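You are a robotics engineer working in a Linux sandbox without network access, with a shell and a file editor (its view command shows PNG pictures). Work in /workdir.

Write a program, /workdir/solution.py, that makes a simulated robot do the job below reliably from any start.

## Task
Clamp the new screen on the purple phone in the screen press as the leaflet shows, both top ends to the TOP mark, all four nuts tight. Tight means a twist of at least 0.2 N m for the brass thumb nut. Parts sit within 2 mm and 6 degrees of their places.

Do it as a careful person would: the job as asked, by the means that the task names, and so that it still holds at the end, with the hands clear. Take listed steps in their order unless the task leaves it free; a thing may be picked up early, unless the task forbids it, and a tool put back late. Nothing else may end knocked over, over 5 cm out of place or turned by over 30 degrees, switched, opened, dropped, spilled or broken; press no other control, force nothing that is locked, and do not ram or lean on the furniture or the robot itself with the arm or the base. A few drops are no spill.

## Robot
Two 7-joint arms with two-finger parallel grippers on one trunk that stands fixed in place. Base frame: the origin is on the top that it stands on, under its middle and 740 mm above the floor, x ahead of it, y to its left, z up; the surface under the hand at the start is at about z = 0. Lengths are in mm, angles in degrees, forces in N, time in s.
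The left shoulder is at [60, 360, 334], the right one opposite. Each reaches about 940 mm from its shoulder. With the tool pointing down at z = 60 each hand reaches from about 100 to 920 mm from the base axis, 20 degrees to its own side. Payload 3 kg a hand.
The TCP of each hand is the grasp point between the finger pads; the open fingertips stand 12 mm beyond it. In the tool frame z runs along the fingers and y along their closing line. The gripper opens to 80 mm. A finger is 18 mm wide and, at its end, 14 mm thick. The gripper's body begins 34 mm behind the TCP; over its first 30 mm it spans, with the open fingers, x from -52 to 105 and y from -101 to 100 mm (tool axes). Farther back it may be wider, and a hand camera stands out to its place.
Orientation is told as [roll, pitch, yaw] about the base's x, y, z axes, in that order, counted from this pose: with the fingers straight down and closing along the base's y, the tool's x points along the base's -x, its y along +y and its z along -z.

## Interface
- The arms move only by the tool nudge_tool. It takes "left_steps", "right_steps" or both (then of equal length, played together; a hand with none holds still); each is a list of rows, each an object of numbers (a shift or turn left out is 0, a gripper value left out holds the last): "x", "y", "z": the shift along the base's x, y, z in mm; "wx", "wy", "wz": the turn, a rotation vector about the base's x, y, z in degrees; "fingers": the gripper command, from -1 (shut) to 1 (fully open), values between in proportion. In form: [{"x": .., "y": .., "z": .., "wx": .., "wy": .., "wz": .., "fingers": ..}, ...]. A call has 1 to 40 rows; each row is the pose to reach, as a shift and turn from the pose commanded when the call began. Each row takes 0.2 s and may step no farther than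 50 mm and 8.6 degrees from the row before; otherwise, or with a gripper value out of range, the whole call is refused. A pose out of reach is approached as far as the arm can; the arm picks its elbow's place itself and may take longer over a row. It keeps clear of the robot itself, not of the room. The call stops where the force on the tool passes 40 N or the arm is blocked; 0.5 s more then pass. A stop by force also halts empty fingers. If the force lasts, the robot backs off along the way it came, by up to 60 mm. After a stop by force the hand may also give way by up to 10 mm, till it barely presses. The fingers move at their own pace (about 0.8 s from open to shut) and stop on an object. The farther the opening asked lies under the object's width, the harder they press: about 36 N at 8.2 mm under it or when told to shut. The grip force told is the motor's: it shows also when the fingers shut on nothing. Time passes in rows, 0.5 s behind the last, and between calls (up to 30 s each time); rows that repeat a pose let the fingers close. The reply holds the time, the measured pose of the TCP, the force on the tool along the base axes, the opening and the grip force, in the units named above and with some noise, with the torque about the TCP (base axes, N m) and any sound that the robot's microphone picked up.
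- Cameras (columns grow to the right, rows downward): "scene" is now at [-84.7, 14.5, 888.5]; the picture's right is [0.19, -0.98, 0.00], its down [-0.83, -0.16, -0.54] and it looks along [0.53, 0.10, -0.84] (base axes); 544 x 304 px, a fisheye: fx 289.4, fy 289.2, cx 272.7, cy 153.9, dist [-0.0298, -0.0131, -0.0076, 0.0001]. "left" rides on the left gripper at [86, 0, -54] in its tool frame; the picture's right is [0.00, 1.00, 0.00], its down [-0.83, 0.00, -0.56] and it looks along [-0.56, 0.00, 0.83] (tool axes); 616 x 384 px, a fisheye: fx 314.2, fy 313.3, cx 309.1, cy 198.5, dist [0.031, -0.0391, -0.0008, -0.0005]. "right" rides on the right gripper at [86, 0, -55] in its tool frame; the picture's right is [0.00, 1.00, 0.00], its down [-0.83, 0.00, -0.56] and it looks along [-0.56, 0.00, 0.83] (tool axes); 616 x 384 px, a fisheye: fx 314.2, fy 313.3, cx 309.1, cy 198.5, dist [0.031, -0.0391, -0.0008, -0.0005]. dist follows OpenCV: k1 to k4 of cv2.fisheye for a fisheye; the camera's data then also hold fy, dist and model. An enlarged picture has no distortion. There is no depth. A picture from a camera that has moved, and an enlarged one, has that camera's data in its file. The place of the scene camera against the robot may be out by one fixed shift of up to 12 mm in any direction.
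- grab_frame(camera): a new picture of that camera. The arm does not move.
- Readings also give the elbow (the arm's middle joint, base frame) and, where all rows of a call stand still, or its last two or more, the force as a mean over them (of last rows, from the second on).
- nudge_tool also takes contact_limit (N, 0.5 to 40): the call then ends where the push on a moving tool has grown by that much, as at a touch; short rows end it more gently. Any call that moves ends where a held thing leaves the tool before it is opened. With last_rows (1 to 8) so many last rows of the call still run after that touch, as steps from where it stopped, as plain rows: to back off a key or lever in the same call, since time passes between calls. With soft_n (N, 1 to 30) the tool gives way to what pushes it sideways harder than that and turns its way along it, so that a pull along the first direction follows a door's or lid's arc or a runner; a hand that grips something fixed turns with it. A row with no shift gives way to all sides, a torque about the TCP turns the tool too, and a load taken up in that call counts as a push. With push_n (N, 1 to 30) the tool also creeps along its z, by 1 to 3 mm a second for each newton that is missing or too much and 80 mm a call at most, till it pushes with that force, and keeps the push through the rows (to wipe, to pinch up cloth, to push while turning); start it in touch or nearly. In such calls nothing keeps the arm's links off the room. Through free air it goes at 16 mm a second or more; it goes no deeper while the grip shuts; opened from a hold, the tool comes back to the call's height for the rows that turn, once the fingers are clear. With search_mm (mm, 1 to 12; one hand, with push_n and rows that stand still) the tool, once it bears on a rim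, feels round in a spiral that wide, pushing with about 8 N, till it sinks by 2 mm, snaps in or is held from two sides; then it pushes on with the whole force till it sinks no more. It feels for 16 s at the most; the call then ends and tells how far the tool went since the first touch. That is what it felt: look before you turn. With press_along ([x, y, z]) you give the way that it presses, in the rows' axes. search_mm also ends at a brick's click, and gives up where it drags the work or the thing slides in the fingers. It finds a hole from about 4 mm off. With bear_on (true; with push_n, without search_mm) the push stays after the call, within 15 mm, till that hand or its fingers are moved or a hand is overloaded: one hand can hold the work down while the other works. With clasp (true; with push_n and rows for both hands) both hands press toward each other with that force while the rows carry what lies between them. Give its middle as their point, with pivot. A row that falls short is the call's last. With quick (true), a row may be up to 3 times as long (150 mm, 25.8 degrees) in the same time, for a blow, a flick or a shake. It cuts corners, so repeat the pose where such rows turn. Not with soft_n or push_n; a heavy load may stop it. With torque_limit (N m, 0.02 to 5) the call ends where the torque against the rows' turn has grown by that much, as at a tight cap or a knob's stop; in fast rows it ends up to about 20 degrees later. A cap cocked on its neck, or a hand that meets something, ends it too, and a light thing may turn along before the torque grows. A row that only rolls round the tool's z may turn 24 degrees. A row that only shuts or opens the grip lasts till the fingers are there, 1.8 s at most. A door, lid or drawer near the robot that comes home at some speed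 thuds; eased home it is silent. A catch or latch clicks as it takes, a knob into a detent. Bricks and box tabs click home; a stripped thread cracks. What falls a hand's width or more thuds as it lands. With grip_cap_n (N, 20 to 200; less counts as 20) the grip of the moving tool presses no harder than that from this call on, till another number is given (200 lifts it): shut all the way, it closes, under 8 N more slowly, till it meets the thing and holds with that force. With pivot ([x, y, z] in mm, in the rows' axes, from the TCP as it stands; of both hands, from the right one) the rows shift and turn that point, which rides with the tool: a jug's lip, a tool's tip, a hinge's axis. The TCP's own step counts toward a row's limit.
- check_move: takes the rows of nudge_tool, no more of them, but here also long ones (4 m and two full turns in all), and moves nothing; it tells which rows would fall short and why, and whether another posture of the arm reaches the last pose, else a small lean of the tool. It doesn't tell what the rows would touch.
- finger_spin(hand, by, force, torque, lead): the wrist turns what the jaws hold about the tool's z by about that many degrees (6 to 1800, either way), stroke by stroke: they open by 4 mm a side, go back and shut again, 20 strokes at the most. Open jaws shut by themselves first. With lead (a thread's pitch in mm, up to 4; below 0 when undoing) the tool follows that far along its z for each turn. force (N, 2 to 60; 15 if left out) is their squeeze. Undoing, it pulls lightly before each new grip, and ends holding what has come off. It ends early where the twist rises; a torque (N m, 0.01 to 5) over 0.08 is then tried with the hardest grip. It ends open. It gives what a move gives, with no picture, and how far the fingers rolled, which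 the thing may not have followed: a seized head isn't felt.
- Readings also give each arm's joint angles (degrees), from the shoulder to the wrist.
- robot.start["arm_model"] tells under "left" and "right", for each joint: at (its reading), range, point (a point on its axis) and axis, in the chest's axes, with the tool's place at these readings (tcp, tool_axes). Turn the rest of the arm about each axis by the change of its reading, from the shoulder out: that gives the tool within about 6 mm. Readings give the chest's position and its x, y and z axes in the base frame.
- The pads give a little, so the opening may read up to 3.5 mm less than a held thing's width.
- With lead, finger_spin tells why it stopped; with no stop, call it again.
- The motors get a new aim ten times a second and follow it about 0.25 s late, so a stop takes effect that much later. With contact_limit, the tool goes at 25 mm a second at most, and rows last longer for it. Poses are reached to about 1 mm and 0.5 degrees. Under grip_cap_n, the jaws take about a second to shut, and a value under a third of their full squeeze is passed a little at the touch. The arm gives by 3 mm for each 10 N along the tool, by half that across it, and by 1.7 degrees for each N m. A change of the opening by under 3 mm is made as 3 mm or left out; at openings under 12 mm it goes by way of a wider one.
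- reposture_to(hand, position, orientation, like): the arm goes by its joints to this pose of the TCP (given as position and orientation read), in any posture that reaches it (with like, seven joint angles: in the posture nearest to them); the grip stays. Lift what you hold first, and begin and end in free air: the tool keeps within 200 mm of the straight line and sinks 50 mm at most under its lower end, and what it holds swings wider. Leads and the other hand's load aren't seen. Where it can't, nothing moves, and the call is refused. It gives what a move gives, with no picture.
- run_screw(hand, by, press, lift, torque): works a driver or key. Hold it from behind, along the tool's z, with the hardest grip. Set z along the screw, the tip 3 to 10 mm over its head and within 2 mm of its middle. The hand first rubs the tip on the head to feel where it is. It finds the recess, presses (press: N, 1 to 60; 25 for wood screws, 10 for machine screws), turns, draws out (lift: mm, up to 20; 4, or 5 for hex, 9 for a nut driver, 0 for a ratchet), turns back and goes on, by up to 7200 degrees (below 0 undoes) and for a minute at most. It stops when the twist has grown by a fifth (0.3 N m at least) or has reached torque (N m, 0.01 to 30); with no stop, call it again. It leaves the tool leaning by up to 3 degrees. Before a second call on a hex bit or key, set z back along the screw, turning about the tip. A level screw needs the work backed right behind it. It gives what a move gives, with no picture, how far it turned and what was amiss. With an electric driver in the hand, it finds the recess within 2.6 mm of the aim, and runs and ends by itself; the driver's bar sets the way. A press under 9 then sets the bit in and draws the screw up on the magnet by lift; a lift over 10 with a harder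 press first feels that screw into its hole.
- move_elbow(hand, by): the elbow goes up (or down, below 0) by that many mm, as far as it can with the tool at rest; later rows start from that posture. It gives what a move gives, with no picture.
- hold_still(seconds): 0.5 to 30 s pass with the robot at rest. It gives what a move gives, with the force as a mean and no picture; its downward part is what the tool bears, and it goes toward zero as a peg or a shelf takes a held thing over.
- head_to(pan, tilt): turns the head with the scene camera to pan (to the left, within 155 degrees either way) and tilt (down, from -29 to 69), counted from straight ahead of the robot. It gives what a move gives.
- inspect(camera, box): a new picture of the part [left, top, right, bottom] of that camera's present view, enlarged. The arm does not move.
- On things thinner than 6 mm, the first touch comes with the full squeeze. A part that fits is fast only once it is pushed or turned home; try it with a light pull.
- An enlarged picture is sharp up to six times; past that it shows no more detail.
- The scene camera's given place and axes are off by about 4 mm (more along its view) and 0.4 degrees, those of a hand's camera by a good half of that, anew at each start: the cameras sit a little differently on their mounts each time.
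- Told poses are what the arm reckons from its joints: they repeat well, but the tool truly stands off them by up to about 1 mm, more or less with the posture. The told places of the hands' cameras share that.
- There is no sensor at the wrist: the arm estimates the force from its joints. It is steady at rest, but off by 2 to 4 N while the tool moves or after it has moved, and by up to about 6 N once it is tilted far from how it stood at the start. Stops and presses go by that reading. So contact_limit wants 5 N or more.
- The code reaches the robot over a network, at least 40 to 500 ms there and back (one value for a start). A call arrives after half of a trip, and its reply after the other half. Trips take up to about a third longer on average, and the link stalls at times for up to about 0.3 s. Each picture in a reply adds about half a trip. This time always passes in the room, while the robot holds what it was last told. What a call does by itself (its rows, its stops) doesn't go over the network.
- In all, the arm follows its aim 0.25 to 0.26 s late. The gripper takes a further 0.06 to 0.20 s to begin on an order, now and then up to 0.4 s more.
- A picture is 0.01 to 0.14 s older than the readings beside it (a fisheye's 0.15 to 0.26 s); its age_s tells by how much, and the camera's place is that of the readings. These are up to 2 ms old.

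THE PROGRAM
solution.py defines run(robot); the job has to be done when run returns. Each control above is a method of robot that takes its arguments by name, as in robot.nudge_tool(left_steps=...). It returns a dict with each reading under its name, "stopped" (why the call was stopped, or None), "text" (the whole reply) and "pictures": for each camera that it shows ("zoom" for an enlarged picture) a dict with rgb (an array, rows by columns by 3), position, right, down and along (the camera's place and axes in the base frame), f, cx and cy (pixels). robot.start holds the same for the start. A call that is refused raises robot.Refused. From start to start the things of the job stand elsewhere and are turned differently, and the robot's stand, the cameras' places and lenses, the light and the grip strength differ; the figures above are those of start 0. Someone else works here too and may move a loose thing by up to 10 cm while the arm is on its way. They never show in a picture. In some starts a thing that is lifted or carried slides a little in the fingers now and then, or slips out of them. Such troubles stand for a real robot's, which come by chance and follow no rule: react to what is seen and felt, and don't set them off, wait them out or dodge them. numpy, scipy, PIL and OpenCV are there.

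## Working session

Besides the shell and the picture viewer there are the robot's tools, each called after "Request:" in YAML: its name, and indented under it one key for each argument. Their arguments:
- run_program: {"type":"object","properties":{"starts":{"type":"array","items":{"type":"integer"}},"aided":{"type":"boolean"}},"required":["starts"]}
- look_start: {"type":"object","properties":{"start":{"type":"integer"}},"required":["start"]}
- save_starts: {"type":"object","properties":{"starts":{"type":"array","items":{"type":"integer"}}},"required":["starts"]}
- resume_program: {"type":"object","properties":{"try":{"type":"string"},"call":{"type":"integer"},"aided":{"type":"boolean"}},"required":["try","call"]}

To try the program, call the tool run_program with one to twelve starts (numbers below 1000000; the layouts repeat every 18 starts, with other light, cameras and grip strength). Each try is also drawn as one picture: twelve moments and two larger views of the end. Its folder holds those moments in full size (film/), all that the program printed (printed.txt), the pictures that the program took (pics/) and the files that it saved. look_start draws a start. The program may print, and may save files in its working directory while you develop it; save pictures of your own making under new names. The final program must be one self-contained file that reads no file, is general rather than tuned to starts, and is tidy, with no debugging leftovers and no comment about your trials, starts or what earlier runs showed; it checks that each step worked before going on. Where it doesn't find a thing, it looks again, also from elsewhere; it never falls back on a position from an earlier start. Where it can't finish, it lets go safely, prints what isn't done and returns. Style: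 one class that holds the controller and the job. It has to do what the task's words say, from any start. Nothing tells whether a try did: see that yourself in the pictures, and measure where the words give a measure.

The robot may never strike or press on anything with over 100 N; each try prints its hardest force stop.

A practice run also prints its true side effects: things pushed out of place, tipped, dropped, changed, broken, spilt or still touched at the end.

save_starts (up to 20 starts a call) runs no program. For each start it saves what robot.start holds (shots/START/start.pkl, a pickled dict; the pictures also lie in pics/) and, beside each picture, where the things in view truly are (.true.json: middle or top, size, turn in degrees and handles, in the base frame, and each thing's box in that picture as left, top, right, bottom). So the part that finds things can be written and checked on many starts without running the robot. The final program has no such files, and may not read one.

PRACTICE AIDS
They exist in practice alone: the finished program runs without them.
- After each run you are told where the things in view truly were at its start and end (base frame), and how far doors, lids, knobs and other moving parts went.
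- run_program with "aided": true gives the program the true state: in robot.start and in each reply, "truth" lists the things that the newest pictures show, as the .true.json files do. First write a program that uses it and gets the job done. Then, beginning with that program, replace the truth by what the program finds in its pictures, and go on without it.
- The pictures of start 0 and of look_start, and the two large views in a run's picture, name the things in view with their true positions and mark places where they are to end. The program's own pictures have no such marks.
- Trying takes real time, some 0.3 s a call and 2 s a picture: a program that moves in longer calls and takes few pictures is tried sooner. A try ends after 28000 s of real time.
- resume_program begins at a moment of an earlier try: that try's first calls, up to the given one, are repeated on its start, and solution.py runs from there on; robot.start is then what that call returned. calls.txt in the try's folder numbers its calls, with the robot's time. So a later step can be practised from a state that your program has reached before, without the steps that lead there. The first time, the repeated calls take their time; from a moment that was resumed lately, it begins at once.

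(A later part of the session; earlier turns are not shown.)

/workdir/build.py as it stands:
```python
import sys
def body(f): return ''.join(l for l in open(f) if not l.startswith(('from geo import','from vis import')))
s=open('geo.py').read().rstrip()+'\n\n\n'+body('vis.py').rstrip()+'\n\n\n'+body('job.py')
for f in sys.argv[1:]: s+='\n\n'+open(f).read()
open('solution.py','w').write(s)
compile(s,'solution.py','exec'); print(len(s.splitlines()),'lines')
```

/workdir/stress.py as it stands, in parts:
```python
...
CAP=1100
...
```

Request:
run_program:
  starts: [0,5,14,16,3,9,11,13]
  aided: true

```text
start 0: the program ran to its end; ended at 545 s after 356 calls; force stops 0; side effects: none; picture: runs/028_start0/film.png
truly, at the start (base frame, mm): purple phone body middle [273.0, 220.0, 14.0], turned -88.0 degrees; replacement screen middle [358.0, 220.0, 11.0], turned -92.0 degrees; yellow pressure pad middle [452.0, 258.0, 8.0], turned -113.0 degrees; red clamp bar middle [123.0, -22.0, 5.0], turned -178.0 degrees; red clamp bar middle [303.0, -220.0, 8.0], turned -88.0 degrees; white stop sleeve middle [487.0, 81.0, 14.0], turned -26.0 degrees; thick washer middle [268.0, -280.0, 12.0], turned -90.0 degrees; white stop sleeve middle [494.0, 129.0, 14.0], turned -91.0 degrees; thick washer middle [268.0, -325.0, 12.0], turned -90.0 degrees; white stop sleeve middle [470.0, 34.0, 14.0], turned 81.0 degrees; thick washer middle [328.0, -280.0, 12.0], turned -90.0 degrees; white stop sleeve middle [418.0, -2.0, 14.0], turned -176.0 degrees; thick washer middle [328.0, -325.0, 12.0], turned -90.0 degrees; brass thumb nut middle [355.0, -149.0, 11.0], turned 3.0 degrees; brass thumb nut middle [493.0, -113.0, 11.0], turned 77.0 degrees; brass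 thumb nut middle [383.0, -360.0, 9.0], turned 103.0 degrees
truly, at the end (base frame, mm): purple phone body middle [314.0, -15.0, 21.0], turned -90.0 degrees; replacement screen middle [314.0, -15.0, 26.0], turned -90.0 degrees; yellow pressure pad middle [314.0, -15.0, 32.0], turned -90.0 degrees; red clamp bar middle [313.0, 23.0, 42.0], turned 90.0 degrees; red clamp bar middle [314.0, -53.0, 42.0], turned -90.0 degrees; white stop sleeve middle [261.0, 23.0, 26.0], turned -25.0 degrees; thick washer middle [268.0, -280.0, 12.0], turned -90.0 degrees; white stop sleeve middle [365.0, -53.0, 26.0], turned -84.0 degrees; thick washer middle [268.0, -325.0, 12.0], turned -90.0 degrees; white stop sleeve middle [365.0, 23.0, 26.0], turned 94.0 degrees; thick washer middle [328.0, -280.0, 12.0], turned -90.0 degrees; white stop sleeve middle [262.0, -53.0, 26.0], turned 174.0 degrees; thick washer middle [328.0, -325.0, 12.0], turned -90.0 degrees; brass thumb nut middle [355.0, -149.0, 11.0], turned 3.0 degrees; brass thumb nut middle [493.0, -113.0, 11.0], turned 77.0 degrees; brass thumb nut middle [383.0, -360.0, 9.0], turned 103.0 degrees
The screen is clamped and all four nuts are tight.
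calls {'calls': 356, 'pics': 73} cpu 92 real 1199

start 5: the program ran to its end; ended at 965 s after 563 calls; force stops 0; side effects: none; picture: runs/028_start5/film.png
truly, at the start (base frame, mm): purple phone body middle [223.0, 270.0, 14.0], turned -88.0 degrees; replacement screen middle [308.0, 270.0, 11.0], turned -92.0 degrees; yellow pressure pad middle [393.0, 270.0, 8.0], turned -87.0 degrees; red clamp bar middle [233.0, -102.0, 8.0], turned 95.0 degrees; red clamp bar middle [204.0, -172.0, 8.0], turned -105.0 degrees; white stop sleeve middle [372.0, 145.0, 14.0], turned 61.0 degrees; thick washer middle [218.0, -230.0, 12.0], turned -90.0 degrees; white stop sleeve middle [461.0, 228.0, 7.0], turned -99.0 degrees; thick washer middle [218.0, -275.0, 12.0], turned -90.0 degrees; white stop sleeve middle [361.0, -135.0, 14.0], turned -102.0 degrees; thick washer middle [278.0, -230.0, 12.0], turned -90.0 degrees; white stop sleeve middle [360.0, 66.0, 14.0], turned 86.0 degrees; thick washer middle [278.0, -275.0, 12.0], turned -90.0 degrees; brass thumb nut middle [420.0, -103.0, 11.0], turned -136.0 degrees; brass thumb nut middle [442.0, -52.0, 11.0], turned -15.0 degrees; brass thumb nut middle [333.0, -234.0, 11.0], turned 150.0 degrees
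truly, at the end (base frame, mm): purple phone body middle [263.0, 35.0, 21.0], turned -90.0 degrees; replacement screen middle [263.0, 35.0, 26.0], turned -90.0 degrees; yellow pressure pad middle [263.0, 35.0, 32.0], turned -90.0 degrees; red clamp bar middle [262.0, -3.0, 42.0], turned 90.0 degrees; red clamp bar middle [264.0, 74.0, 42.0], turned -90.0 degrees; white stop sleeve middle [315.0, 74.0, 26.0], turned 69.0 degrees; thick washer middle [218.0, -230.0, 12.0], turned -90.0 degrees; white stop sleeve middle [212.0, 73.0, 26.0], turned -44.0 degrees; thick washer middle [218.0, -275.0, 12.0], turned -90.0 degrees; white stop sleeve middle [315.0, -3.0, 26.0], turned -116.0 degrees; thick washer middle [278.0, -230.0, 12.0], turned -90.0 degrees; white stop sleeve middle [211.0, -2.0, 26.0], turned 61.0 degrees; thick washer middle [278.0, -275.0, 12.0], turned -90.0 degrees; brass thumb nut middle [420.0, -103.0, 11.0], turned -136.0 degrees; brass thumb nut middle [442.0, -52.0, 11.0], turned -15.0 degrees; brass thumb nut middle [333.0, -234.0, 11.0], turned 150.0 degrees
The screen is clamped and all four nuts are tight.
calls {'calls': 563, 'pics': 103} cpu 148 real 1925

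start 14: the program ran to its end; ended at 879 s after 513 calls; force stops 0; side effects: none; picture: runs/028_start14/film.png
truly, at the start (base frame, mm): purple phone body middle [223.0, 270.0, 14.0], turned -88.0 degrees; replacement screen middle [308.0, 270.0, 11.0], turned -92.0 degrees; yellow pressure pad middle [440.0, 323.0, 8.0], turned -98.0 degrees; red clamp bar middle [253.0, -115.0, 8.0], turned -90.0 degrees; red clamp bar middle [253.0, -170.0, 8.0], turned -88.0 degrees; white stop sleeve middle [429.0, 115.0, 14.0], turned -123.0 degrees; thick washer middle [218.0, -230.0, 12.0], turned -90.0 degrees; white stop sleeve middle [459.0, 15.0, 7.0], turned -92.0 degrees; thick washer middle [218.0, -275.0, 12.0], turned -90.0 degrees; white stop sleeve middle [446.0, 224.0, 14.0], turned -135.0 degrees; thick washer middle [278.0, -230.0, 12.0], turned -90.0 degrees; white stop sleeve middle [382.0, 127.0, 14.0], turned -142.0 degrees; thick washer middle [278.0, -275.0, 12.0], turned -90.0 degrees; brass thumb nut middle [378.0, -115.0, 11.0], turned -90.0 degrees; brass thumb nut middle [411.0, -156.0, 11.0], turned 9.0 degrees; brass thumb nut middle [318.0, -241.0, 11.0], turned -82.0 degrees
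truly, at the end (base frame, mm): purple phone body middle [263.0, 35.0, 21.0], turned -90.0 degrees; replacement screen middle [263.0, 35.0, 26.0], turned -90.0 degrees; yellow pressure pad middle [263.0, 35.0, 32.0], turned -90.0 degrees; red clamp bar middle [264.0, -4.0, 42.0], turned -90.0 degrees; red clamp bar middle [264.0, 73.0, 42.0], turned -90.0 degrees; white stop sleeve middle [211.0, -3.0, 26.0], turned -135.0 degrees; thick washer middle [218.0, -230.0, 12.0], turned -90.0 degrees; white stop sleeve middle [315.0, -3.0, 26.0], turned 49.0 degrees; thick washer middle [218.0, -275.0, 12.0], turned -90.0 degrees; white stop sleeve middle [211.0, 73.0, 26.0], turned 166.0 degrees; thick washer middle [278.0, -230.0, 12.0], turned -90.0 degrees; white stop sleeve middle [315.0, 73.0, 26.0], turned -151.0 degrees; thick washer middle [278.0, -275.0, 12.0], turned -90.0 degrees; brass thumb nut middle [378.0, -115.0, 11.0], turned -90.0 degrees; brass thumb nut middle [411.0, -156.0, 11.0], turned 9.0 degrees; brass thumb nut middle [318.0, -241.0, 11.0], turned -82.0 degrees
The screen is clamped and all four nuts are tight.
calls {'calls': 513, 'pics': 99} cpu 228 real 1753

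start 16: the program ran to its end; ended at 506 s after 355 calls; force stops 0; side effects: none; picture: runs/028_start16/film.png
truly, at the start (base frame, mm): purple phone body middle [273.0, 270.0, 14.0], turned -88.0 degrees; replacement screen middle [358.0, 270.0, 11.0], turned -92.0 degrees; yellow pressure pad middle [443.0, 270.0, 8.0], turned -87.0 degrees; red clamp bar middle [254.0, -118.0, 8.0], turned 88.0 degrees; red clamp bar middle [303.0, -170.0, 8.0], turned -88.0 degrees; white stop sleeve middle [480.0, -60.0, 14.0], turned -132.0 degrees; thick washer middle [268.0, -230.0, 12.0], turned -90.0 degrees; white stop sleeve middle [410.0, -143.0, 14.0], turned 124.0 degrees; thick washer middle [268.0, -275.0, 12.0], turned -90.0 degrees; white stop sleeve middle [413.0, -46.0, 14.0], turned 79.0 degrees; thick washer middle [328.0, -230.0, 12.0], turned -90.0 degrees; white stop sleeve middle [424.0, 172.0, 14.0], turned 174.0 degrees; thick washer middle [328.0, -275.0, 12.0], turned -90.0 degrees; brass thumb nut middle [479.0, -183.0, 11.0], turned 114.0 degrees; brass thumb nut middle [371.0, -116.0, 11.0], turned -69.0 degrees; brass thumb nut middle [430.0, -314.0, 10.0], turned -78.0 degrees
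truly, at the end (base frame, mm): purple phone body middle [313.0, 36.0, 21.0], turned -90.0 degrees; replacement screen middle [313.0, 35.0, 26.0], turned -90.0 degrees; yellow pressure pad middle [313.0, 35.0, 32.0], turned -90.0 degrees; red clamp bar middle [314.0, -3.0, 42.0], turned 90.0 degrees; red clamp bar middle [314.0, 73.0, 42.0], turned -90.0 degrees; white stop sleeve middle [365.0, -2.0, 26.0], turned -137.0 degrees; thick washer middle [268.0, -230.0, 12.0], turned -90.0 degrees; white stop sleeve middle [261.0, 74.0, 26.0], turned -151.0 degrees; thick washer middle [268.0, -275.0, 12.0], turned -90.0 degrees; white stop sleeve middle [261.0, -2.0, 26.0], turned 89.0 degrees; thick washer middle [328.0, -230.0, 12.0], turned -90.0 degrees; white stop sleeve middle [365.0, 73.0, 26.0], turned 162.0 degrees; thick washer middle [328.0, -275.0, 12.0], turned -90.0 degrees; brass thumb nut middle [479.0, -183.0, 11.0], turned 114.0 degrees; brass thumb nut middle [371.0, -116.0, 11.0], turned -69.0 degrees; brass thumb nut middle [430.0, -314.0, 10.0], turned -78.0 degrees
The screen is clamped and all four nuts are tight.
calls {'calls': 355, 'pics': 76} cpu 77 real 1053

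start 3: the program ran to its end; ended at 746 s after 485 calls; force stops 0; side effects: none; picture: runs/028_start3/film.png
truly, at the start (base frame, mm): purple phone body middle [223.0, 270.0, 14.0], turned -88.0 degrees; replacement screen middle [308.0, 270.0, 11.0], turned -92.0 degrees; yellow pressure pad middle [404.0, 318.0, 8.0], turned 85.0 degrees; red clamp bar middle [253.0, -115.0, 8.0], turned -90.0 degrees; red clamp bar middle [77.0, -115.0, 5.0], turned 139.0 degrees; white stop sleeve middle [442.0, -15.0, 14.0], turned 105.0 degrees; thick washer middle [218.0, -230.0, 12.0], turned -90.0 degrees; white stop sleeve middle [436.0, 114.0, 14.0], turned -169.0 degrees; thick washer middle [218.0, -275.0, 12.0], turned -90.0 degrees; white stop sleeve middle [279.0, -183.0, 14.0], turned 173.0 degrees; thick washer middle [278.0, -230.0, 12.0], turned -90.0 degrees; white stop sleeve middle [434.0, 22.0, 14.0], turned 82.0 degrees; thick washer middle [278.0, -275.0, 12.0], turned -90.0 degrees; brass thumb nut middle [352.0, 165.0, 11.0], turned 171.0 degrees; brass thumb nut middle [403.0, -151.0, 11.0], turned 74.0 degrees; brass thumb nut middle [422.0, -265.0, 11.0], turned 148.0 degrees
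truly, at the end (base frame, mm): purple phone body middle [263.0, 35.0, 21.0], turned -90.0 degrees; replacement screen middle [263.0, 35.0, 26.0], turned -90.0 degrees; yellow pressure pad middle [263.0, 36.0, 32.0], turned 90.0 degrees; red clamp bar middle [262.0, -3.0, 42.0], turned -90.0 degrees; red clamp bar middle [264.0, 73.0, 42.0], turned 90.0 degrees; white stop sleeve middle [316.0, 73.0, 26.0], turned 112.0 degrees; thick washer middle [218.0, -230.0, 12.0], turned -90.0 degrees; white stop sleeve middle [315.0, -3.0, 26.0], turned -25.0 degrees; thick washer middle [218.0, -275.0, 12.0], turned -90.0 degrees; white stop sleeve middle [211.0, 73.0, 26.0], turned 177.0 degrees; thick washer middle [278.0, -230.0, 12.0], turned -90.0 degrees; white stop sleeve middle [211.0, -3.0, 26.0], turned 69.0 degrees; thick washer middle [278.0, -275.0, 12.0], turned -90.0 degrees; brass thumb nut middle [352.0, 165.0, 11.0], turned 171.0 degrees; brass thumb nut middle [403.0, -151.0, 11.0], turned 74.0 degrees; brass thumb nut middle [422.0, -265.0, 11.0], turned 148.0 degrees
The screen is clamped and all four nuts are tight.
calls {'calls': 483, 'pics': 93} cpu 116 real 1583

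start 9: the program ran to its end; ended at 559 s after 361 calls; force stops 0; side effects: none; picture: runs/028_start9/film.png
truly, at the start (base frame, mm): purple phone body middle [273.0, 170.0, 14.0], turned -88.0 degrees; replacement screen middle [358.0, 170.0, 11.0], turned -92.0 degrees; yellow pressure pad middle [475.0, 257.0, 8.0], turned -162.0 degrees; red clamp bar middle [303.0, -215.0, 8.0], turned -90.0 degrees; red clamp bar middle [232.0, -273.0, 8.0], turned -86.0 degrees; white stop sleeve middle [496.0, -156.0, 14.0], turned 95.0 degrees; thick washer middle [268.0, -330.0, 12.0], turned -90.0 degrees; white stop sleeve middle [489.0, -217.0, 14.0], turned -55.0 degrees; thick washer middle [268.0, -375.0, 12.0], turned -90.0 degrees; white stop sleeve middle [474.0, 48.0, 14.0], turned 52.0 degrees; thick washer middle [328.0, -330.0, 12.0], turned -90.0 degrees; white stop sleeve middle [396.0, 80.0, 14.0], turned 99.0 degrees; thick washer middle [328.0, -375.0, 12.0], turned -90.0 degrees; brass thumb nut middle [436.0, -118.0, 11.0], turned 133.0 degrees; brass thumb nut middle [370.0, -265.0, 11.0], turned 89.0 degrees; brass thumb nut middle [507.0, -408.0, 8.0], turned 106.0 degrees
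truly, at the end (base frame, mm): purple phone body middle [313.0, -65.0, 21.0], turned -90.0 degrees; replacement screen middle [313.0, -65.0, 26.0], turned -90.0 degrees; yellow pressure pad middle [314.0, -65.0, 32.0], turned -90.0 degrees; red clamp bar middle [312.0, -27.0, 42.0], turned -90.0 degrees; red clamp bar middle [313.0, -103.0, 42.0], turned -90.0 degrees; white stop sleeve middle [262.0, -27.0, 26.0], turned 111.0 degrees; thick washer middle [268.0, -330.0, 12.0], turned -90.0 degrees; white stop sleeve middle [365.0, -103.0, 26.0], turned -64.0 degrees; thick washer middle [268.0, -375.0, 12.0], turned -90.0 degrees; white stop sleeve middle [366.0, -26.0, 26.0], turned 31.0 degrees; thick washer middle [328.0, -330.0, 12.0], turned -90.0 degrees; white stop sleeve middle [261.0, -103.0, 26.0], turned 85.0 degrees; thick washer middle [328.0, -375.0, 12.0], turned -90.0 degrees; brass thumb nut middle [436.0, -118.0, 11.0], turned 133.0 degrees; brass thumb nut middle [370.0, -265.0, 11.0], turned 89.0 degrees; brass thumb nut middle [507.0, -408.0, 8.0], turned 106.0 degrees
The screen is clamped and all four nuts are tight.
calls {'calls': 361, 'pics': 76} cpu 76 real 1207

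start 11: the program ran to its end; ended at 945 s after 571 calls; force stops 0; side effects: none; picture: runs/028_start11/film.png
truly, at the start (base frame, mm): purple phone body middle [223.0, 270.0, 14.0], turned -88.0 degrees; replacement screen middle [308.0, 270.0, 11.0], turned -92.0 degrees; yellow pressure pad middle [393.0, 270.0, 8.0], turned -87.0 degrees; red clamp bar middle [139.0, -49.0, 13.0], turned -1.0 degrees; red clamp bar middle [165.0, -191.0, 8.0], turned -10.0 degrees; white stop sleeve middle [363.0, -60.0, 14.0], turned -103.0 degrees; white stop sleeve middle [430.0, 182.0, 14.0], turned -150.0 degrees; white stop sleeve middle [413.0, -102.0, 14.0], turned 11.0 degrees; thick washer middle [278.0, -230.0, 12.0], turned -90.0 degrees; white stop sleeve middle [347.0, -112.0, 14.0], turned -71.0 degrees; thick washer middle [278.0, -275.0, 12.0], turned -90.0 degrees; brass thumb nut middle [415.0, 115.0, 11.0], turned 16.0 degrees; brass thumb nut middle [426.0, 29.0, 11.0], turned 94.0 degrees; brass thumb nut middle [339.0, -246.0, 11.0], turned -64.0 degrees; brass thumb nut middle [455.0, -252.0, 8.0], turned -59.0 degrees; screen press leaflet middle [561.0, 48.0, 133.0], turned -90.0 degrees
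truly, at the end (base frame, mm): purple phone body middle [263.0, 35.0, 21.0], turned -90.0 degrees; replacement screen middle [263.0, 35.0, 26.0], turned -90.0 degrees; yellow pressure pad middle [263.0, 36.0, 32.0], turned -90.0 degrees; red clamp bar middle [263.0, 73.0, 42.0], turned -90.0 degrees; red clamp bar middle [264.0, -3.0, 42.0], turned -90.0 degrees; white stop sleeve middle [315.0, -3.0, 26.0], turned -177.0 degrees; thick washer middle [218.0, -230.0, 12.0], turned -90.0 degrees; white stop sleeve middle [211.0, 73.0, 26.0], turned -144.0 degrees; thick washer middle [218.0, -275.0, 12.0], turned -90.0 degrees; white stop sleeve middle [314.0, 73.0, 26.0], turned 20.0 degrees; thick washer middle [278.0, -230.0, 12.0], turned -90.0 degrees; white stop sleeve middle [211.0, -3.0, 26.0], turned -76.0 degrees; thick washer middle [278.0, -275.0, 12.0], turned -90.0 degrees; brass thumb nut middle [415.0, 115.0, 11.0], turned 16.0 degrees; brass thumb nut middle [426.0, 29.0, 11.0], turned 94.0 degrees; brass thumb nut middle [339.0, -246.0, 11.0], turned -64.0 degrees
The screen is clamped and all four nuts are tight.
calls {'calls': 571, 'pics': 105} cpu 144 real 1779

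start 13: the program ran to its end; ended at 738 s after 433 calls; force stops 0; side effects: none; picture: runs/028_start13/film.png
truly, at the start (base frame, mm): purple phone body middle [273.0, 220.0, 14.0], turned -88.0 degrees; replacement screen middle [358.0, 220.0, 11.0], turned -92.0 degrees; yellow pressure pad middle [460.0, 223.0, 8.0], turned 92.0 degrees; red clamp bar middle [173.0, -94.0, 5.0], turned 26.0 degrees; red clamp bar middle [298.0, -180.0, 8.0], turned -129.0 degrees; white stop sleeve middle [495.0, -141.0, 14.0], turned -89.0 degrees; thick washer middle [268.0, -280.0, 12.0], turned -90.0 degrees; white stop sleeve middle [350.0, 115.0, 14.0], turned -67.0 degrees; thick washer middle [268.0, -325.0, 12.0], turned -90.0 degrees; white stop sleeve middle [514.0, -18.0, 7.0], turned -89.0 degrees; thick washer middle [328.0, -280.0, 12.0], turned -90.0 degrees; white stop sleeve middle [443.0, -61.0, 14.0], turned -111.0 degrees; thick washer middle [328.0, -325.0, 12.0], turned -90.0 degrees; brass thumb nut middle [419.0, 5.0, 11.0], turned -154.0 degrees; brass thumb nut middle [428.0, -217.0, 11.0], turned -90.0 degrees; brass thumb nut middle [485.0, -266.0, 11.0], turned 109.0 degrees
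truly, at the end (base frame, mm): purple phone body middle [313.0, -15.0, 21.0], turned -90.0 degrees; replacement screen middle [313.0, -15.0, 26.0], turned -90.0 degrees; yellow pressure pad middle [313.0, -14.0, 32.0], turned 90.0 degrees; red clamp bar middle [313.0, -53.0, 42.0], turned 90.0 degrees; red clamp bar middle [312.0, 23.0, 42.0], turned 90.0 degrees; white stop sleeve middle [366.0, 23.0, 26.0], turned -2.0 degrees; thick washer middle [268.0, -280.0, 12.0], turned -90.0 degrees; white stop sleeve middle [261.0, 24.0, 26.0], turned -48.0 degrees; thick washer middle [268.0, -325.0, 12.0], turned -90.0 degrees; white stop sleeve middle [366.0, -53.0, 26.0], turned 112.0 degrees; thick washer middle [328.0, -280.0, 12.0], turned -90.0 degrees; white stop sleeve middle [261.0, -53.0, 26.0], turned -50.0 degrees; thick washer middle [328.0, -325.0, 12.0], turned -90.0 degrees; brass thumb nut middle [419.0, 5.0, 11.0], turned -154.0 degrees; brass thumb nut middle [428.0, -217.0, 11.0], turned -90.0 degrees; brass thumb nut middle [485.0, -266.0, 11.0], turned 109.0 degrees
The screen is clamped and all four nuts are tight.
calls {'calls': 433, 'pics': 83} cpu 97 real 1417
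```

```bash
cd /workdir && python summ2.py 028 | cut -c1-700
```

```text
028_start0 
  phone,0,0: L76 LAND 1/1 [-39,-7,13] t7; 
  screen,0,0: L154 LAND 1/1 [-146,26,-2] t3; 
  pad,0,0: L222 LAND 1/1 [-99,66,6] t22; 
  bar,-38,0: L488 LAND 1/1 [-23,-65,9] t159 [38,1,25] t0
028_start3 
  pad,0,0: L155 LAND 1/1 [-80,42,24] t32; 
  sleeve,-38,-52: L289 LAND 2/2 ; L330 LAND 2/2 ; L385 LAND 2/2 [-61,136,-8] t90; 
  sleeve,38,52: L437 stager; L482 sleeve has moved; L517 sleeve is not where it was; 
  bar,38,0: L588 LAND 2/2 ; L621 LAND 2/2 ; L633 DRAG bar [255.47 -87.51   8.  ] yaw -179.0 tilt 0.0; 
  bar,-38,0: L683 stagel
028_start5 
  phone,0,0: L88 LAND 1/1 [-15,-3,12] t6; 
  screen,0,0: L159 LAND 1/1 [-85,13,8] t17; L195 LAND 1/1 [-51,9,12] t3; L208 stager; L238 a move (right: held thing left tool; L250 LAND 1/1 ; L267 a move (right: held thing left tool; L279 LAND 1/1 ; 
  sleeve,38,-52: L354 sleeve is not where it was; 
  sleeve,-38,-52: L432 stager; 
  sleeve,38,52: L530 LAND 1/1 [92,87,-8] t90; L550 stager; L599 LAND 1/1 ; 
  bar,-38,0: L720 LAND 1/1 [39,0,26] t0 [4,-9,26] t0; L730 stagel; L777 LAND 1/1 [39,0,26] t0
028_start9 
  pad,0,0: L143 LAND 1/1 [-106,54,16] t2; 
  sleeve,-38,52: L247 LAND 3/3 [-47,62,10] t0; L283 LAND 3/3 [-47,62,10] t0; 
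  bar,38,0: L450 LAND 2/2 ; 
  bar,-38,0: L500 DRAG bar [ 305.   -183.49    8.  ] yaw 0.8 tilt 0.0
028_start11 
  phone,0,0: L93 LAND 1/1 [-90,-12,10] t18; 
  screen,0,0: L167 LAND 1/1 [-118,24,2] t13; L210 LAND 1/1 [-55,12,12] t6; L232 stager; L260 a move (right: held thing left tool; L271 LAND 1/1 ; L287 a move (right: held thing left tool; L301 LAND 1/1 [-108,3,4] t14; 
  pad,0,0: L391 LAND 1/1 [-125,68,0] t8; 
  sleeve,38,-52: L451 sleeve is not where it was; 
  sleeve,-38,-52: L554 LAND 2/2 [40,15,26] t90; L565 stager; L599 sleeve has moved; L623 sleeve is not where it was; L652 LAND 2/2 ; 
  bar,38,0: L748 a move (left: held thing left tool; L761 LAND 2/2 [84,-125,-4] t91; 
  bar,-38,0: L800 stagel
028_start13 
  screen,0,0: L113 LAND 1/1 [-7,1,11] t2; L151 LAND 1/1 [0,0,9] t0; 
  pad,0,0: L187 LAND 1/1 [-103,67,2] t12; 
  sleeve,-38,52: L294 LAND 3/3 [2,201,-9] t90; 
  sleeve,38,52: L373 stager; L429 LAND 1/1 [-6,64,9] t180; 
  bar,38,0: L516 LAND 2/2 ; L558 LAND 2/2 [79,-112,-9] t4
028_start14 
  phone,0,0: L85 LAND 1/1 [-78,-13,12] t19; 
  screen,0,0: L153 LAND 1/1 [-121,23,2] t13; L187 LAND 1/1 [-88,16,8] t18; 
  pad,0,0: L249 pad is not in fingers; L260 LAND 1/1 [0,0,16] t0; 
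  sleeve,38,-52: L275 sleeve is not where it was; 
  sleeve,-38,52: L357 LAND 3/3 [20,196,-10] t90; 
  sleeve,-38,-52: L432 LAND 2/2 [20,196,-10] t90 [-74,1,10] t0; 
  sleeve,38,52: L478 stager; 
  bar,38,0: L627 LAND 1/2 ; L668 LAND 2/2 ; L687 stagel; L698 a move (left: held thing left tool; L724 LAND 2/2 ; L730 DRAG bar [259.73 -70.71   8.  ] yaw -179.8 tilt 0.0; 
  bar,-38,0: L786 DRAG bar [260.53 -76.1    8.  ] yaw -179.8 tilt 0.0
028_start16 
  pad,0,0: L129 pad has moved; L142 pad is not where it was; L174 LAND 1/1 [-75,55,24] t36; 
  sleeve,38,-52: L245 LAND 4/4 ; 
  sleeve,38,52: L386 LAND 1/1 ; L426 LAND 1/1 
```

```bash
cd /workdir && sed -n 195,290p runs/028_start5/log.txt | cut -c1-215 | grep -v "^  fit\|out of reach" | sed 's/el\[.*q3=[-0-9]*//' 
```

```text
LANDED screen 1 1 [([-51.0, 9.0, 12.0], 3)] | [([-50.0, 9.0, 12.0], 3, 0.99)]
   #122 t198 nudge_tool r  p[262.5, 36.0, 140.6] o[0.1, 0.1, 180.0] F[-1.3, 0.4, 1.9] w79.9 g0 
   #123 inspect {'camera': 'right', 'box': [126, 0, 490, 364]}
PRESS d[ 0.22 -0.12 -0.  ] r[-0.01 -0.03  0.05]
SEAT screen None
   #125 t204 nudge_tool r  p[271.2, 78.9, 148.0] o[-0.1, -0.3, 23.2] F[0.9, -0.3, 0.8] w79.9 g0 
   #126 t206 nudge_tool r  p[272.4, 85.9, 148.7] o[-0.2, -0.3, 0.2] F[-1.5, -1.6, 1.1] w79.9 g0 
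   #127 inspect {'camera': 'right', 'box': [162, 7, 454, 300]}
STOCK 2.6s 
     screen [271.79  86.46  29.04] yaw -88.8 tilt 3.0 0.97 TRUE [272.0, 86.0, 29.0] yaw -88.0 tilt 3 
     sleeve [371.81 145.06  14.  ] yaw 4.7 tilt 0.0 0.93 TRUE [372.0, 145.0, 14.0] yaw 61.0 tilt 0 
     sleeve [359.44  65.96  14.  ] yaw 84.8 tilt 0.0 0.97 TRUE [360.0, 66.0, 14.0] yaw 86.0 tilt 0
PLAN True screen staging right cost 6.49 pick [270.76 129.87  41.72] yaw 91.2 lean [ 2.88 -0.66] put [309.51 314.07  21.5 ] yaw 87.6 lean [ 0. -0.]
   #131 t214 nudge_tool r  p[270.3, 129.3, 55.4] o[-0.7, -2.8, 91.2] F[-0.3, -0.1, 1.2] w71.0 g0 
   #132 inspect {'camera': 'right', 'box': [114, 0, 498, 384]}
   #133 t217 nudge_tool r {'contact_limit': 8} p[270.1, 129.5, 41.8] o[-0.7, -2.8, 91.2] F[0.0, 0.0, 1.1] w71.0 g0 
FELT d[-0.03 -0.2   0.08] r[-0.07  0.02 -0.22]
   #134 t218 nudge_tool r {'grip_cap_n': 22} p[270.1, 129.5, 41.9] o[-0.7, -2.8, 91.2] F[0.0, 0.0, 1.1] w63.2 g19 
   #135 t221 nudge_tool r  p[270.0, 129.2, 85.0] o[-0.7, -2.8, 91.2] F[-1.5, 0.7, 0.0] w63.2 g20 
   #137 t224 nudge_tool r  p[309.7, 313.9, 35.9] o[-0.1, 0.0, 87.5] F[0.5, -0.3, 0.8] w63.2 g19 
   #138 t227 nudge_tool r {'contact_limit': 6} p[309.9, 314.1, 21.8] o[-0.3, 0.2, 87.4] F[-0.7, -1.0, 3.7] w63.2 g19 
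FELT d[0.43 0.22 1.11] r[-0.15 -0.3   0.01]
   #139 t229 nudge_tool r  p[309.5, 313.9, 20.3] o[0.2, 0.2, 87.4] F[-1.2, 0.7, 1.0] w71.0 g0 
   #140 t232 nudge_tool r  p[309.2, 313.7, 94.9] o[0.2, 0.0, 87.4] F[-0.7, -0.2, -0.5] w71.0 g0 
   #142 t237 nudge_tool r  p[307.9, 270.5, 129.6] o[0.1, 0.0, -134.8] F[-0.3, -0.3, 1.8] w79.9 g0 
   #143 inspect {'camera': 'right', 'box': [162, 9, 453, 301]}
STOCK 2.2s 
     screen [307.83 270.56  11.  ] yaw -92.7 tilt 0.0 0.98 TRUE [308.0, 270.0, 11.0] yaw -92.0 tilt 0 
     pad [392.69 272.1    8.  ] yaw 92.6 tilt 0.0 1.07 TRUE [393.0, 270.0, 8.0] yaw -87.0 tilt 0
PLAN True screen direct right cost 0.37 pick [307.83 270.56  21.5 ] yaw 87.3 lean [ 0. -0.] put [262.76  35.55  36.  ] yaw 89.6 lean [ 0. -0.]
   #147 t246 nudge_tool r  p[307.8, 270.3, 49.2] o[-0.1, 0.0, 87.1] F[-0.7, 0.0, 2.5] w71.0 g0 
   #148 inspect {'camera': 'right', 'box': [115, 0, 499, 384]}
   #149 t250 nudge_tool r {'contact_limit': 8} p[307.9, 271.1, 20.9] o[-0.1, 0.0, 87.1] F[0.9, -0.3, 1.4] w71.0 g0 
FELT d[-0.03  0.43 -0.6 ] r[-0.   -0.1  -0.23]
   #150 t251 nudge_tool r {'grip_cap_n': 22} p[307.9, 271.1, 21.2] o[-0.1, 0.0, 87.1] F[-0.1, -0.4, 1.2] w63.2 g20 
   #151 t253 nudge_tool r  p[308.0, 270.8, 59.1] o[-0.1, 0.0, 87.1] F[-1.4, -1.6, 0.0] w63.2 g19 
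   #153 t256 nudge_tool r  p[296.0, 207.1, 117.2] o[-0.1, -0.1, 88.1] F[-1.6, 0.2, 0.9] w43.5 g0  STOP stopped in row 4 (right hand): the held thing left the tool; the commanded
      TEXT ['heard: thud']
PRINT a move was stopped in row 4 (right hand): the held thing left the tool; the commanded pose is now the measured one
===== recover call 153
   #154 t257 nudge_tool r  p[296.0, 207.1, 117.2] o[-0.1, -0.1, 88.1] F[-0.8, 0.0, 1.2] w50.5 g0 
   #156 t258 nudge_tool r  p[295.7, 206.9, 124.7] o[-0.1, -0.1, 88.1] F[-0.5, -0.4, 0.5] w50.5 g0 
   #159 t261 nudge_tool r  p[295.8, 206.5, 165.0] o[-0.1, -0.2, 90.0] F[-0.2, 0.6, -0.1] w79.7 g0 
   #160 inspect {'camera': 'right', 'box': [116, 0, 500, 384]}
STOCK 0.9s 
     screen [309.77 267.07  11.  ] yaw -92.8 tilt 0.0 1.03 TRUE [309.0, 267.0, 11.0] yaw -92.0 tilt 0 
     pad [394.53 271.61   5.2 ] yaw 92.9 tilt 1.4 1.03 TRUE [393.0, 270.0, 8.0] yaw -87.0 tilt 0 
     sleeve [460.64 226.67   7.  ] yaw -7.8 tilt 90.0 0.96 TRUE [461.0, 228.0, 7.0] yaw -99.0 tilt 90 
     sleeve [371.64 145.1   14.  ] yaw -179.4 tilt 0.0 1.03 TRUE [372.0, 145.0, 14.0] yaw 61.0 tilt 0
COMB 0.0s
LANDED screen 1 1 [([-232.0, 45.0, -6.0], 0)] | [([-232.0, 45.0, -6.0], 0, 1.03)]
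   #162 t265 nudge_tool r  p[309.6, 267.4, 131.1] o[0.2, -0.1, 30.0] F[-0.5, -0.5, 1.0] w79.7 g0 
   #163 inspect {'camera': 'right', 'box': [160, 8, 452, 300]}
STOCK 2.9s 
     screen [309.2  267.09  11.  ] yaw -92.9 tilt 0.0 0.96 TRUE [309.0, 267.0, 11.0] yaw -92.0 tilt 0 
     pad [400.55 275.5   -1.33] yaw 92.0 tilt 3.2 0.98 TRUE [393.0, 270.0, 8.0] yaw -87.0 tilt 0 
     sleeve [459.9  226.81   7.  ] yaw -10.3 tilt 90.0 0.96 TRUE [461.0, 228.0, 7.0] yaw -99.0 tilt 90
PLAN True screen direct right cost 0.38 pick [309.2  267.09  21.5 ] yaw 87.1 lean [ 0. -0.] put [262.76  35.55  36.  ] yaw 89.6 lean [ 0. -0.]
   #167 t272 nudge_tool r  p[309.3, 266.7, 48.8] o[-0.2, 0.1, 87.1] F[-1.3, 0.4, 2.7] w70.5 g0 
   #168 inspect {'camera': 'right', 'box': [116, 0, 500, 384]}
   #169 t276 nudge_tool r {'contact_limit': 8} p[309.4, 267.2, 21.7] o[-0.2, 0.1, 87.1] F[-0.6, 0.4, 1.4] w70.5 g0 
FELT d[0.34 0.11 0.2 ] r[-0.11 -0.19 -0.07]
   #170 t278 nudge_tool r {'grip_cap_n': 22} p[309.4, 267.2, 21.5] o[-0.2, 0.1, 87.1] F[-0.5, 0.5, 1.5] w63.2 g20 
   #171 t280 nudge_tool r  p[308.8, 266.9, 59.5] o[-0.2, 0.1, 87.1] F[0.5, -0.6, -1.2] w63.2 g20 
   #173 t282 nudge_tool r  p[294.7, 196.5, 115.6] o[-0.2, -0.2, 87.9] F[-0.5, 0.3, 1.0] w45.9 g0  STOP stopped in row 5 (right hand): the held thing left the tool; the commanded 
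PRINT a move was stopped in row 5 (right hand): the held thing left the tool; the commanded pose is now the measured one
===== recover call 173
   #174 t283 nudge_tool r  p[294.7, 196.4, 115.5] o[-0.3, -0.1, 87.9] F[-0.3, 0.5, 1.8] w52.4 g0 
   #176 t285 nudge_tool r  p[294.7, 196.7, 125.4] o[-0.3, -0.1, 87.9] F[-0.2, 1.2, 0.5] w52.4 g0 
   #179 t287 nudge_tool r  p[294.5, 196.2, 165.2] o[-0.2, -0.1, 89.8] F[-0.3, 0.7, 0.0] w79.9 g0 
   #180 inspect {'camera': 'right', 'box': [117, 0, 501, 384]}
STOCK 1.4s 
     screen [305.82 251.95  11.  ] yaw -94.0 tilt 0.0 1.02 TRUE [306.0, 252.0, 11.0] yaw -93.0 tilt 0 
     pad [396.32 273.92   1.27] yaw 93.4 tilt 3.8 1.02 TRUE [393.0, 270.0, 8.0] yaw -87.0 tilt 0 
     sleeve [460.64 226.37   7.  ] yaw 169.8 tilt 90.0 0.88 TRUE [461.0, 228.0, 7.0] yaw -99.0 tilt 90 
     sleeve [371.67 145.    14.  ] yaw -168.2 tilt 0.0 1.03 TRUE [372.0, 145.0, 14.0] yaw 61.0 tilt 0
COMB 0.0s
LANDED screen 1 1 [([-217.0, 42.0, -6.0], 0)] | [([-217.0, 42.0, -6.0], 0, 1.02)]
   #182 t291 nudge_tool r  p[305.6, 252.0, 131.1] o[0.0, 0.1, 120.3] F[0.0, 1.0, 1.3] w79.9 g0 
   #183 inspect {'camera': 'right', 'box': [162, 9, 453, 300]}
STOCK 1.6s 
     screen [305.41 251.96  11.  ] yaw -94.3 tilt 0.0 0.96 TRUE [306.0, 252.0, 11.0] yaw -93.0 tilt 0 
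     pad [392.82 269.38   8.  ] yaw 92.6 tilt 0.0 1.09 TRUE [393.0, 270.0, 8.0] yaw -87.0 tilt 0
PLAN True screen direct right cost 0.38 pick [305.41 251.96  21.5 ] yaw 85.7 lean [ 0. -0.] put [262.76  35.55  36.  ] yaw 89.6 lean [ 0. -0.]
   #187 t297 nudge_tool r  p[305.9, 251.9, 49.3] o[-0.1, 0.0, 85.6] F[-0.7, -1.0, 0.1] w71.0 g0 
   #188 inspect {'camera': 'right', 'box': [117, 0, 501, 384]}
   #189 t301 nudge_tool r {'contact_limit': 8} p[305.5, 252.6, 21.6] o[-0.1, 0.0, 86.1] F[-2.2, 1.7, 2.6] w71.0 g0 
```

```bash
cd /workdir && for s in 5 11; do echo == $s; awk '/=====.*screen/{f=1} /=====.*pad/{f=0} f' runs/028_start$s/log.txt | grep -A3 "grip_cap_n" | grep "#" | sed 's/el\[/[/; s/STOP stopped in//; s/nudge_tool//' | cut -c1-170; done; grep -l "held thing left" runs/02[0-8]*/log.txt | while read f; do grep -B12 "PRINT a move.*held thing left" $f | grep "^PLAN" | sed "s|^|$f |" | cut -c6-130; done | grep -i "screen"
```

```text
== 5
   #87 t138  r {'grip_cap_n': 22} p[307.9, 271.1, 21.7] o[0.1, 0.2, 87.8] F[0.3, 0.6, 1.8] w63.2 g20 [171, -91, 483] q7=-18 q4=94 q3=2
   #88 t140  r  p[308.3, 270.1, 59.4] o[0.1, 0.2, 87.8] F[1.1, -0.6, -0.6] w63.2 g20 [163, -102, 505] q7=-19 q4=96 q3=0
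   #89 t143  r  p[263.0, 36.5, 83.9] o[0.0, 0.1, 89.6] F[-0.3, 0.8, 0.2] w77.2 g0 [128, -226, 624] q7=-27 q4=148 q3=-0
   #90 t145 hold_still r  p[263.1, 36.6, 84.0] o[0.0, 0.1, 89.6] F[-0.3, 0.8, 0.3] w77.2 g0 [128, -226, 624] q7=-27 q4=147 q3=-0
   #110 t178  r {'grip_cap_n': 22} p[274.7, 123.3, 34.9] o[-7.5, 15.9, 91.9] F[-0.8, 1.3, 4.4] w62.9 g20 [98, -122, 554] q7=-18 q4=121 q3=-17
   #111 t181  r  p[274.6, 123.2, 101.6] o[-7.4, 15.8, 91.9] F[-1.3, 0.8, 0.0] w62.9 g20 [95, -159, 589] q7=-17 q4=123 q3=-18
   #112 t183  r  p[262.6, 35.7, 83.8] o[-0.1, 0.5, 89.7] F[-2.1, 0.3, 0.5] w77.0 g0 [112, -219, 624] q7=-32 q4=147 q3=-12
   #113 t185 hold_still r  p[262.6, 35.9, 83.8] o[-0.1, 0.5, 89.7] F[-2.1, 0.2, 0.5] w77.0 g0 [112, -219, 624] q7=-31 q4=147 q3=-12
   #134 t218  r {'grip_cap_n': 22} p[270.1, 129.5, 41.9] o[-0.7, -2.8, 91.2] F[0.0, 0.0, 1.1] w63.2 g19 [145, -155, 574] q7=-27 q4=131 q3=-1
   #135 t221  r  p[270.0, 129.2, 85.0] o[-0.7, -2.8, 91.2] F[-1.5, 0.7, 0.0] w63.2 g20 [134, -182, 597] q7=-26 q4=133 q3=-1
   #137 t224  r  p[309.7, 313.9, 35.9] o[-0.1, 0.0, 87.5] F[0.5, -0.3, 0.8] w63.2 g19 [161, -75, 458] q7=-19 q4=82 q3=-2
   #138 t227  r {'contact_limit': 6} p[309.9, 314.1, 21.8] o[-0.3, 0.2, 87.4] F[-0.7, -1.0, 3.7] w63.2 g19 [162, -72, 449] q7=-18 q4=81 q3=-2
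   #150 t251  r {'grip_cap_n': 22} p[307.9, 271.1, 21.2] o[-0.1, 0.0, 87.1] F[-0.1, -0.4, 1.2] w63.2 g20 [159, -87, 483] q7=-20 q4=94 q3=-2
   #151 t253  r  p[308.0, 270.8, 59.1] o[-0.1, 0.0, 87.1] F[-1.4, -1.6, 0.0] w63.2 g19 [152, -97, 505] q7=-21 q4=96 q3=-4
   #153 t256  r  p[296.0, 207.1, 117.2] o[-0.1, -0.1, 88.1] F[-1.6, 0.2, 0.9] w43.5 g0 [139, -152, 573] q7=-22 q4=113 q3=-3  row 4 (right hand): the held thing left the t
   #170 t278  r {'grip_cap_n': 22} p[309.4, 267.2, 21.5] o[-0.2, 0.1, 87.1] F[-0.5, 0.5, 1.5] w63.2 g20 [168, -91, 485] q7=-18 q4=95 q3=0
   #171 t280  r  p[308.8, 266.9, 59.5] o[-0.2, 0.1, 87.1] F[0.5, -0.6, -1.2] w63.2 g20 [160, -102, 508] q7=-19 q4=97 q3=-1
   #173 t282  r  p[294.7, 196.5, 115.6] o[-0.2, -0.2, 87.9] F[-0.5, 0.3, 1.0] w45.9 g0 [145, -160, 578] q7=-20 q4=116 q3=0  row 5 (right hand): the held thing left the to
   #190 t302  r {'grip_cap_n': 22} p[305.5, 252.6, 21.7] o[-0.1, 0.0, 86.1] F[-2.1, 1.6, 2.7] w63.2 g19 [163, -96, 496] q7=-18 q4=99 q3=-1
   #191 t304  r  p[304.9, 252.2, 59.0] o[-0.1, 0.0, 86.1] F[0.1, 1.0, 0.1] w63.2 g19 [159, -109, 518] q7=-18 q4=101 q3=-1
   #193 t308  r  p[262.5, 35.9, 52.4] o[-0.1, -0.1, 89.7] F[-0.5, -0.5, 2.0] w63.2 g19 [140, -202, 609] q7=-27 q4=147 q3=-0
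   #194 inspect {'camera': 'right', 'box': [115, 0, 499, 384]}
== 11
   #84 t134  r {'grip_cap_n': 22} p[308.1, 269.9, 21.3] o[0.1, 0.1, 88.2] F[-0.8, 0.9, -1.5] w63.0 g22 [139, -79, 481] q7=-26 q4=94 q3=-9
   #85 t136  r  p[308.1, 270.1, 59.7] o[0.1, 0.1, 88.2] F[-1.0, 1.0, -3.4] w63.0 g21 [136, -91, 504] q7=-26 q4=96 q3=-10
   #86 t139  r  p[269.6, 68.4, 89.7] o[0.0, 0.2, 89.8] F[-0.8, 0.6, -1.8] w77.0 g0 [110, -204, 617] q7=-32 q4=142 q3=-14
   #87 t141 hold_still r  p[269.7, 68.6, 89.8] o[0.0, 0.2, 89.8] F[-0.6, 0.7, -1.7] w77.0 g0 [110, -204, 617] q7=-32 q4=141 q3=-14
   #108 t176  r {'grip_cap_n': 22} p[287.9, 155.2, 29.1] o[0.1, 12.8, 89.8] F[-1.1, 1.2, -1.3] w63.0 g21 [132, -115, 538] q7=-23 q4=113 q3=-10
   #109 t179  r  p[287.5, 155.0, 93.6] o[0.1, 12.8, 89.8] F[-1.6, -0.1, -3.2] w63.0 g21 [121, -144, 571] q7=-23 q4=115 q3=-11
   #110 t181  r  p[263.5, 35.2, 84.0] o[-0.1, 0.1, 90.1] F[-1.3, 1.6, -0.3] w77.0 g0 [117, -221, 624] q7=-31 q4=148 q3=-9
   #111 t183 hold_still r  p[263.6, 35.3, 84.0] o[-0.1, 0.1, 90.1] F[-1.3, 1.6, -0.3] w77.0 g0 [117, -221, 624] q7=-31 q4=148 q3=-9
   #132 t218  r {'grip_cap_n': 22} p[274.0, 134.2, 39.6] o[-5.6, -0.1, 90.4] F[0.2, 1.3, -1.2] w63.0 g21 [127, -144, 569] q7=-18 q4=130 q3=-8
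   #133 t220  r  p[273.8, 134.0, 82.0] o[-5.6, -0.2, 90.4] F[0.0, 1.1, -2.6] w63.0 g21 [120, -170, 593] q7=-18 q4=131 q3=-8
   #135 t223  r  p[309.7, 314.0, 36.1] o[-0.1, -0.1, 88.4] F[-1.0, 1.7, -2.1] w63.0 g21 [159, -74, 458] q7=-20 q4=82 q3=-2
   #136 t226  r {'contact_limit': 6} p[310.0, 314.4, 22.0] o[0.0, -0.1, 88.4] F[-1.6, 1.2, -0.8] w63.0 g20 [160, -71, 449] q7=-20 q4=82 q3=-2
   #148 t248  r {'grip_cap_n': 22} p[308.5, 270.5, 21.4] o[0.1, -0.2, 87.5] F[-1.0, 1.2, -0.8] w63.0 g20 [154, -85, 483] q7=-22 q4=94 q3=-4
   #149 t250  r  p[308.0, 269.9, 59.4] o[0.1, -0.1, 87.5] F[-0.3, 0.9, -1.7] w42.0 g0 [150, -97, 506] q7=-22 q4=96 q3=-4  row 7 (right hand): the held thing left the tool
   #166 t273  r {'grip_cap_n': 22} p[301.9, 269.7, 21.0] o[0.0, 0.2, 87.6] F[-1.5, 0.5, -1.9] w63.0 g21 [157, -87, 485] q7=-20 q4=95 q3=-2
   #167 t275  r  p[301.5, 269.2, 59.0] o[0.0, 0.3, 87.6] F[-1.0, 0.8, -2.7] w63.0 g21 [153, -99, 507] q7=-20 q4=97 q3=-2
   #169 t278  r  p[276.1, 109.1, 97.2] o[0.1, 0.2, 89.5] F[-1.4, 0.0, -0.5] w19.6 g0 [130, -195, 607] q7=-26 q4=134 q3=-3  row 7 (right hand): the held thing left the too
   #189 t310  r {'grip_cap_n': 22} p[267.0, 145.6, 29.6] o[-0.1, 14.1, 90.3] F[-2.0, 0.9, -0.2] w63.0 g21 [123, -118, 545] q7=-21 q4=116 q3=-10
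   #190 t313  r  p[267.1, 145.4, 94.3] o[0.0, 14.1, 90.3] F[-1.3, 0.1, -3.0] w63.0 g21 [116, -150, 578] q7=-20 q4=118 q3=-10
   #192 t316  r  p[263.1, 35.0, 51.4] o[0.0, 0.0, 90.3] F[-1.5, 1.0, -1.9] w63.0 g21 [125, -194, 608] q7=-34 q4=147 q3=-8
   #193 inspect {'camera': 'right', 'box': [117, 0, 501, 384]}
022_start14/log.txt PLAN True screen direct right cost 0.37 pick [308.34 269.4   21.5 ] yaw 88.0 lean [ 0. -0.] put [263.15  
022_start7/log.txt PLAN True screen direct right cost 0.37 pick [358.7  169.49  21.5 ] yaw 88.0 lean [ 0. -0.] put [313.53 -6
023_start14/log.txt PLAN True screen direct right cost 2.59 pick [269.59  49.51  38.95] yaw 90.3 lean [2.36 0.15] put [263.16
023_start14/log.txt PLAN True screen direct right cost 0.49 pick [263.77  38.55  40.1 ] yaw 89.5 lean [-4.93 -0.05] put [263.
023_start2/log.txt PLAN True screen direct right cost 4.73 pick [268.97  56.38  37.3 ] yaw 89.4 lean [ 0. -0.] put [262.25  1
023_start2/log.txt PLAN True screen direct right cost 4.73 pick [269.08  56.79  37.3 ] yaw 89.2 lean [ 0. -0.] put [262.25  1
023_start2/log.txt PLAN True screen direct right cost 4.73 pick [274.75  56.79  37.3 ] yaw 90.0 lean [ 0. -0.] put [262.25  1
023_start5/log.txt PLAN True screen staging right cost 12.60 pick [113.29 125.7   12.8 ] yaw 89.7 lean [ 0. -0.] put [113.06 
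023_start8/log.txt PLAN True screen direct left cost 0.57 pick [312.85  44.36  36.  ] yaw -90.8 lean [-0.  0.] put [313.22  3
027_start9/log.txt PLAN True screen direct right cost 0.37 pick [358.71 169.82  21.5 ] yaw 88.2 lean [ 0. -0.] put [312.8  -6
028_start11/log.txt PLAN True screen direct right cost 0.38 pick [308.31 270.07  21.5 ] yaw 87.5 lean [ 0. -0.] put [263.29  
028_start11/log.txt PLAN True screen direct right cost 0.38 pick [301.79 269.38  21.5 ] yaw 87.6 lean [ 0. -0.] put [263.29  
028_start5/log.txt PLAN True screen direct right cost 0.37 pick [307.83 270.56  21.5 ] yaw 87.3 lean [ 0. -0.] put [262.76  3
028_start5/log.txt PLAN True screen direct right cost 0.38 pick [309.2  267.09  21.5 ] yaw 87.1 lean [ 0. -0.] put [262.76  3
```

```bash
cd /workdir; cat > exp.py <<'EOF'
SEED=8; DROPS={'nut':4,'washer':2}; CHANCE={'nut':.6,'washer':.35}; LAST=18; CAP=1100
EOF
python build.py devtail.py stress.py exp.py
```

```text
2031 lines
```

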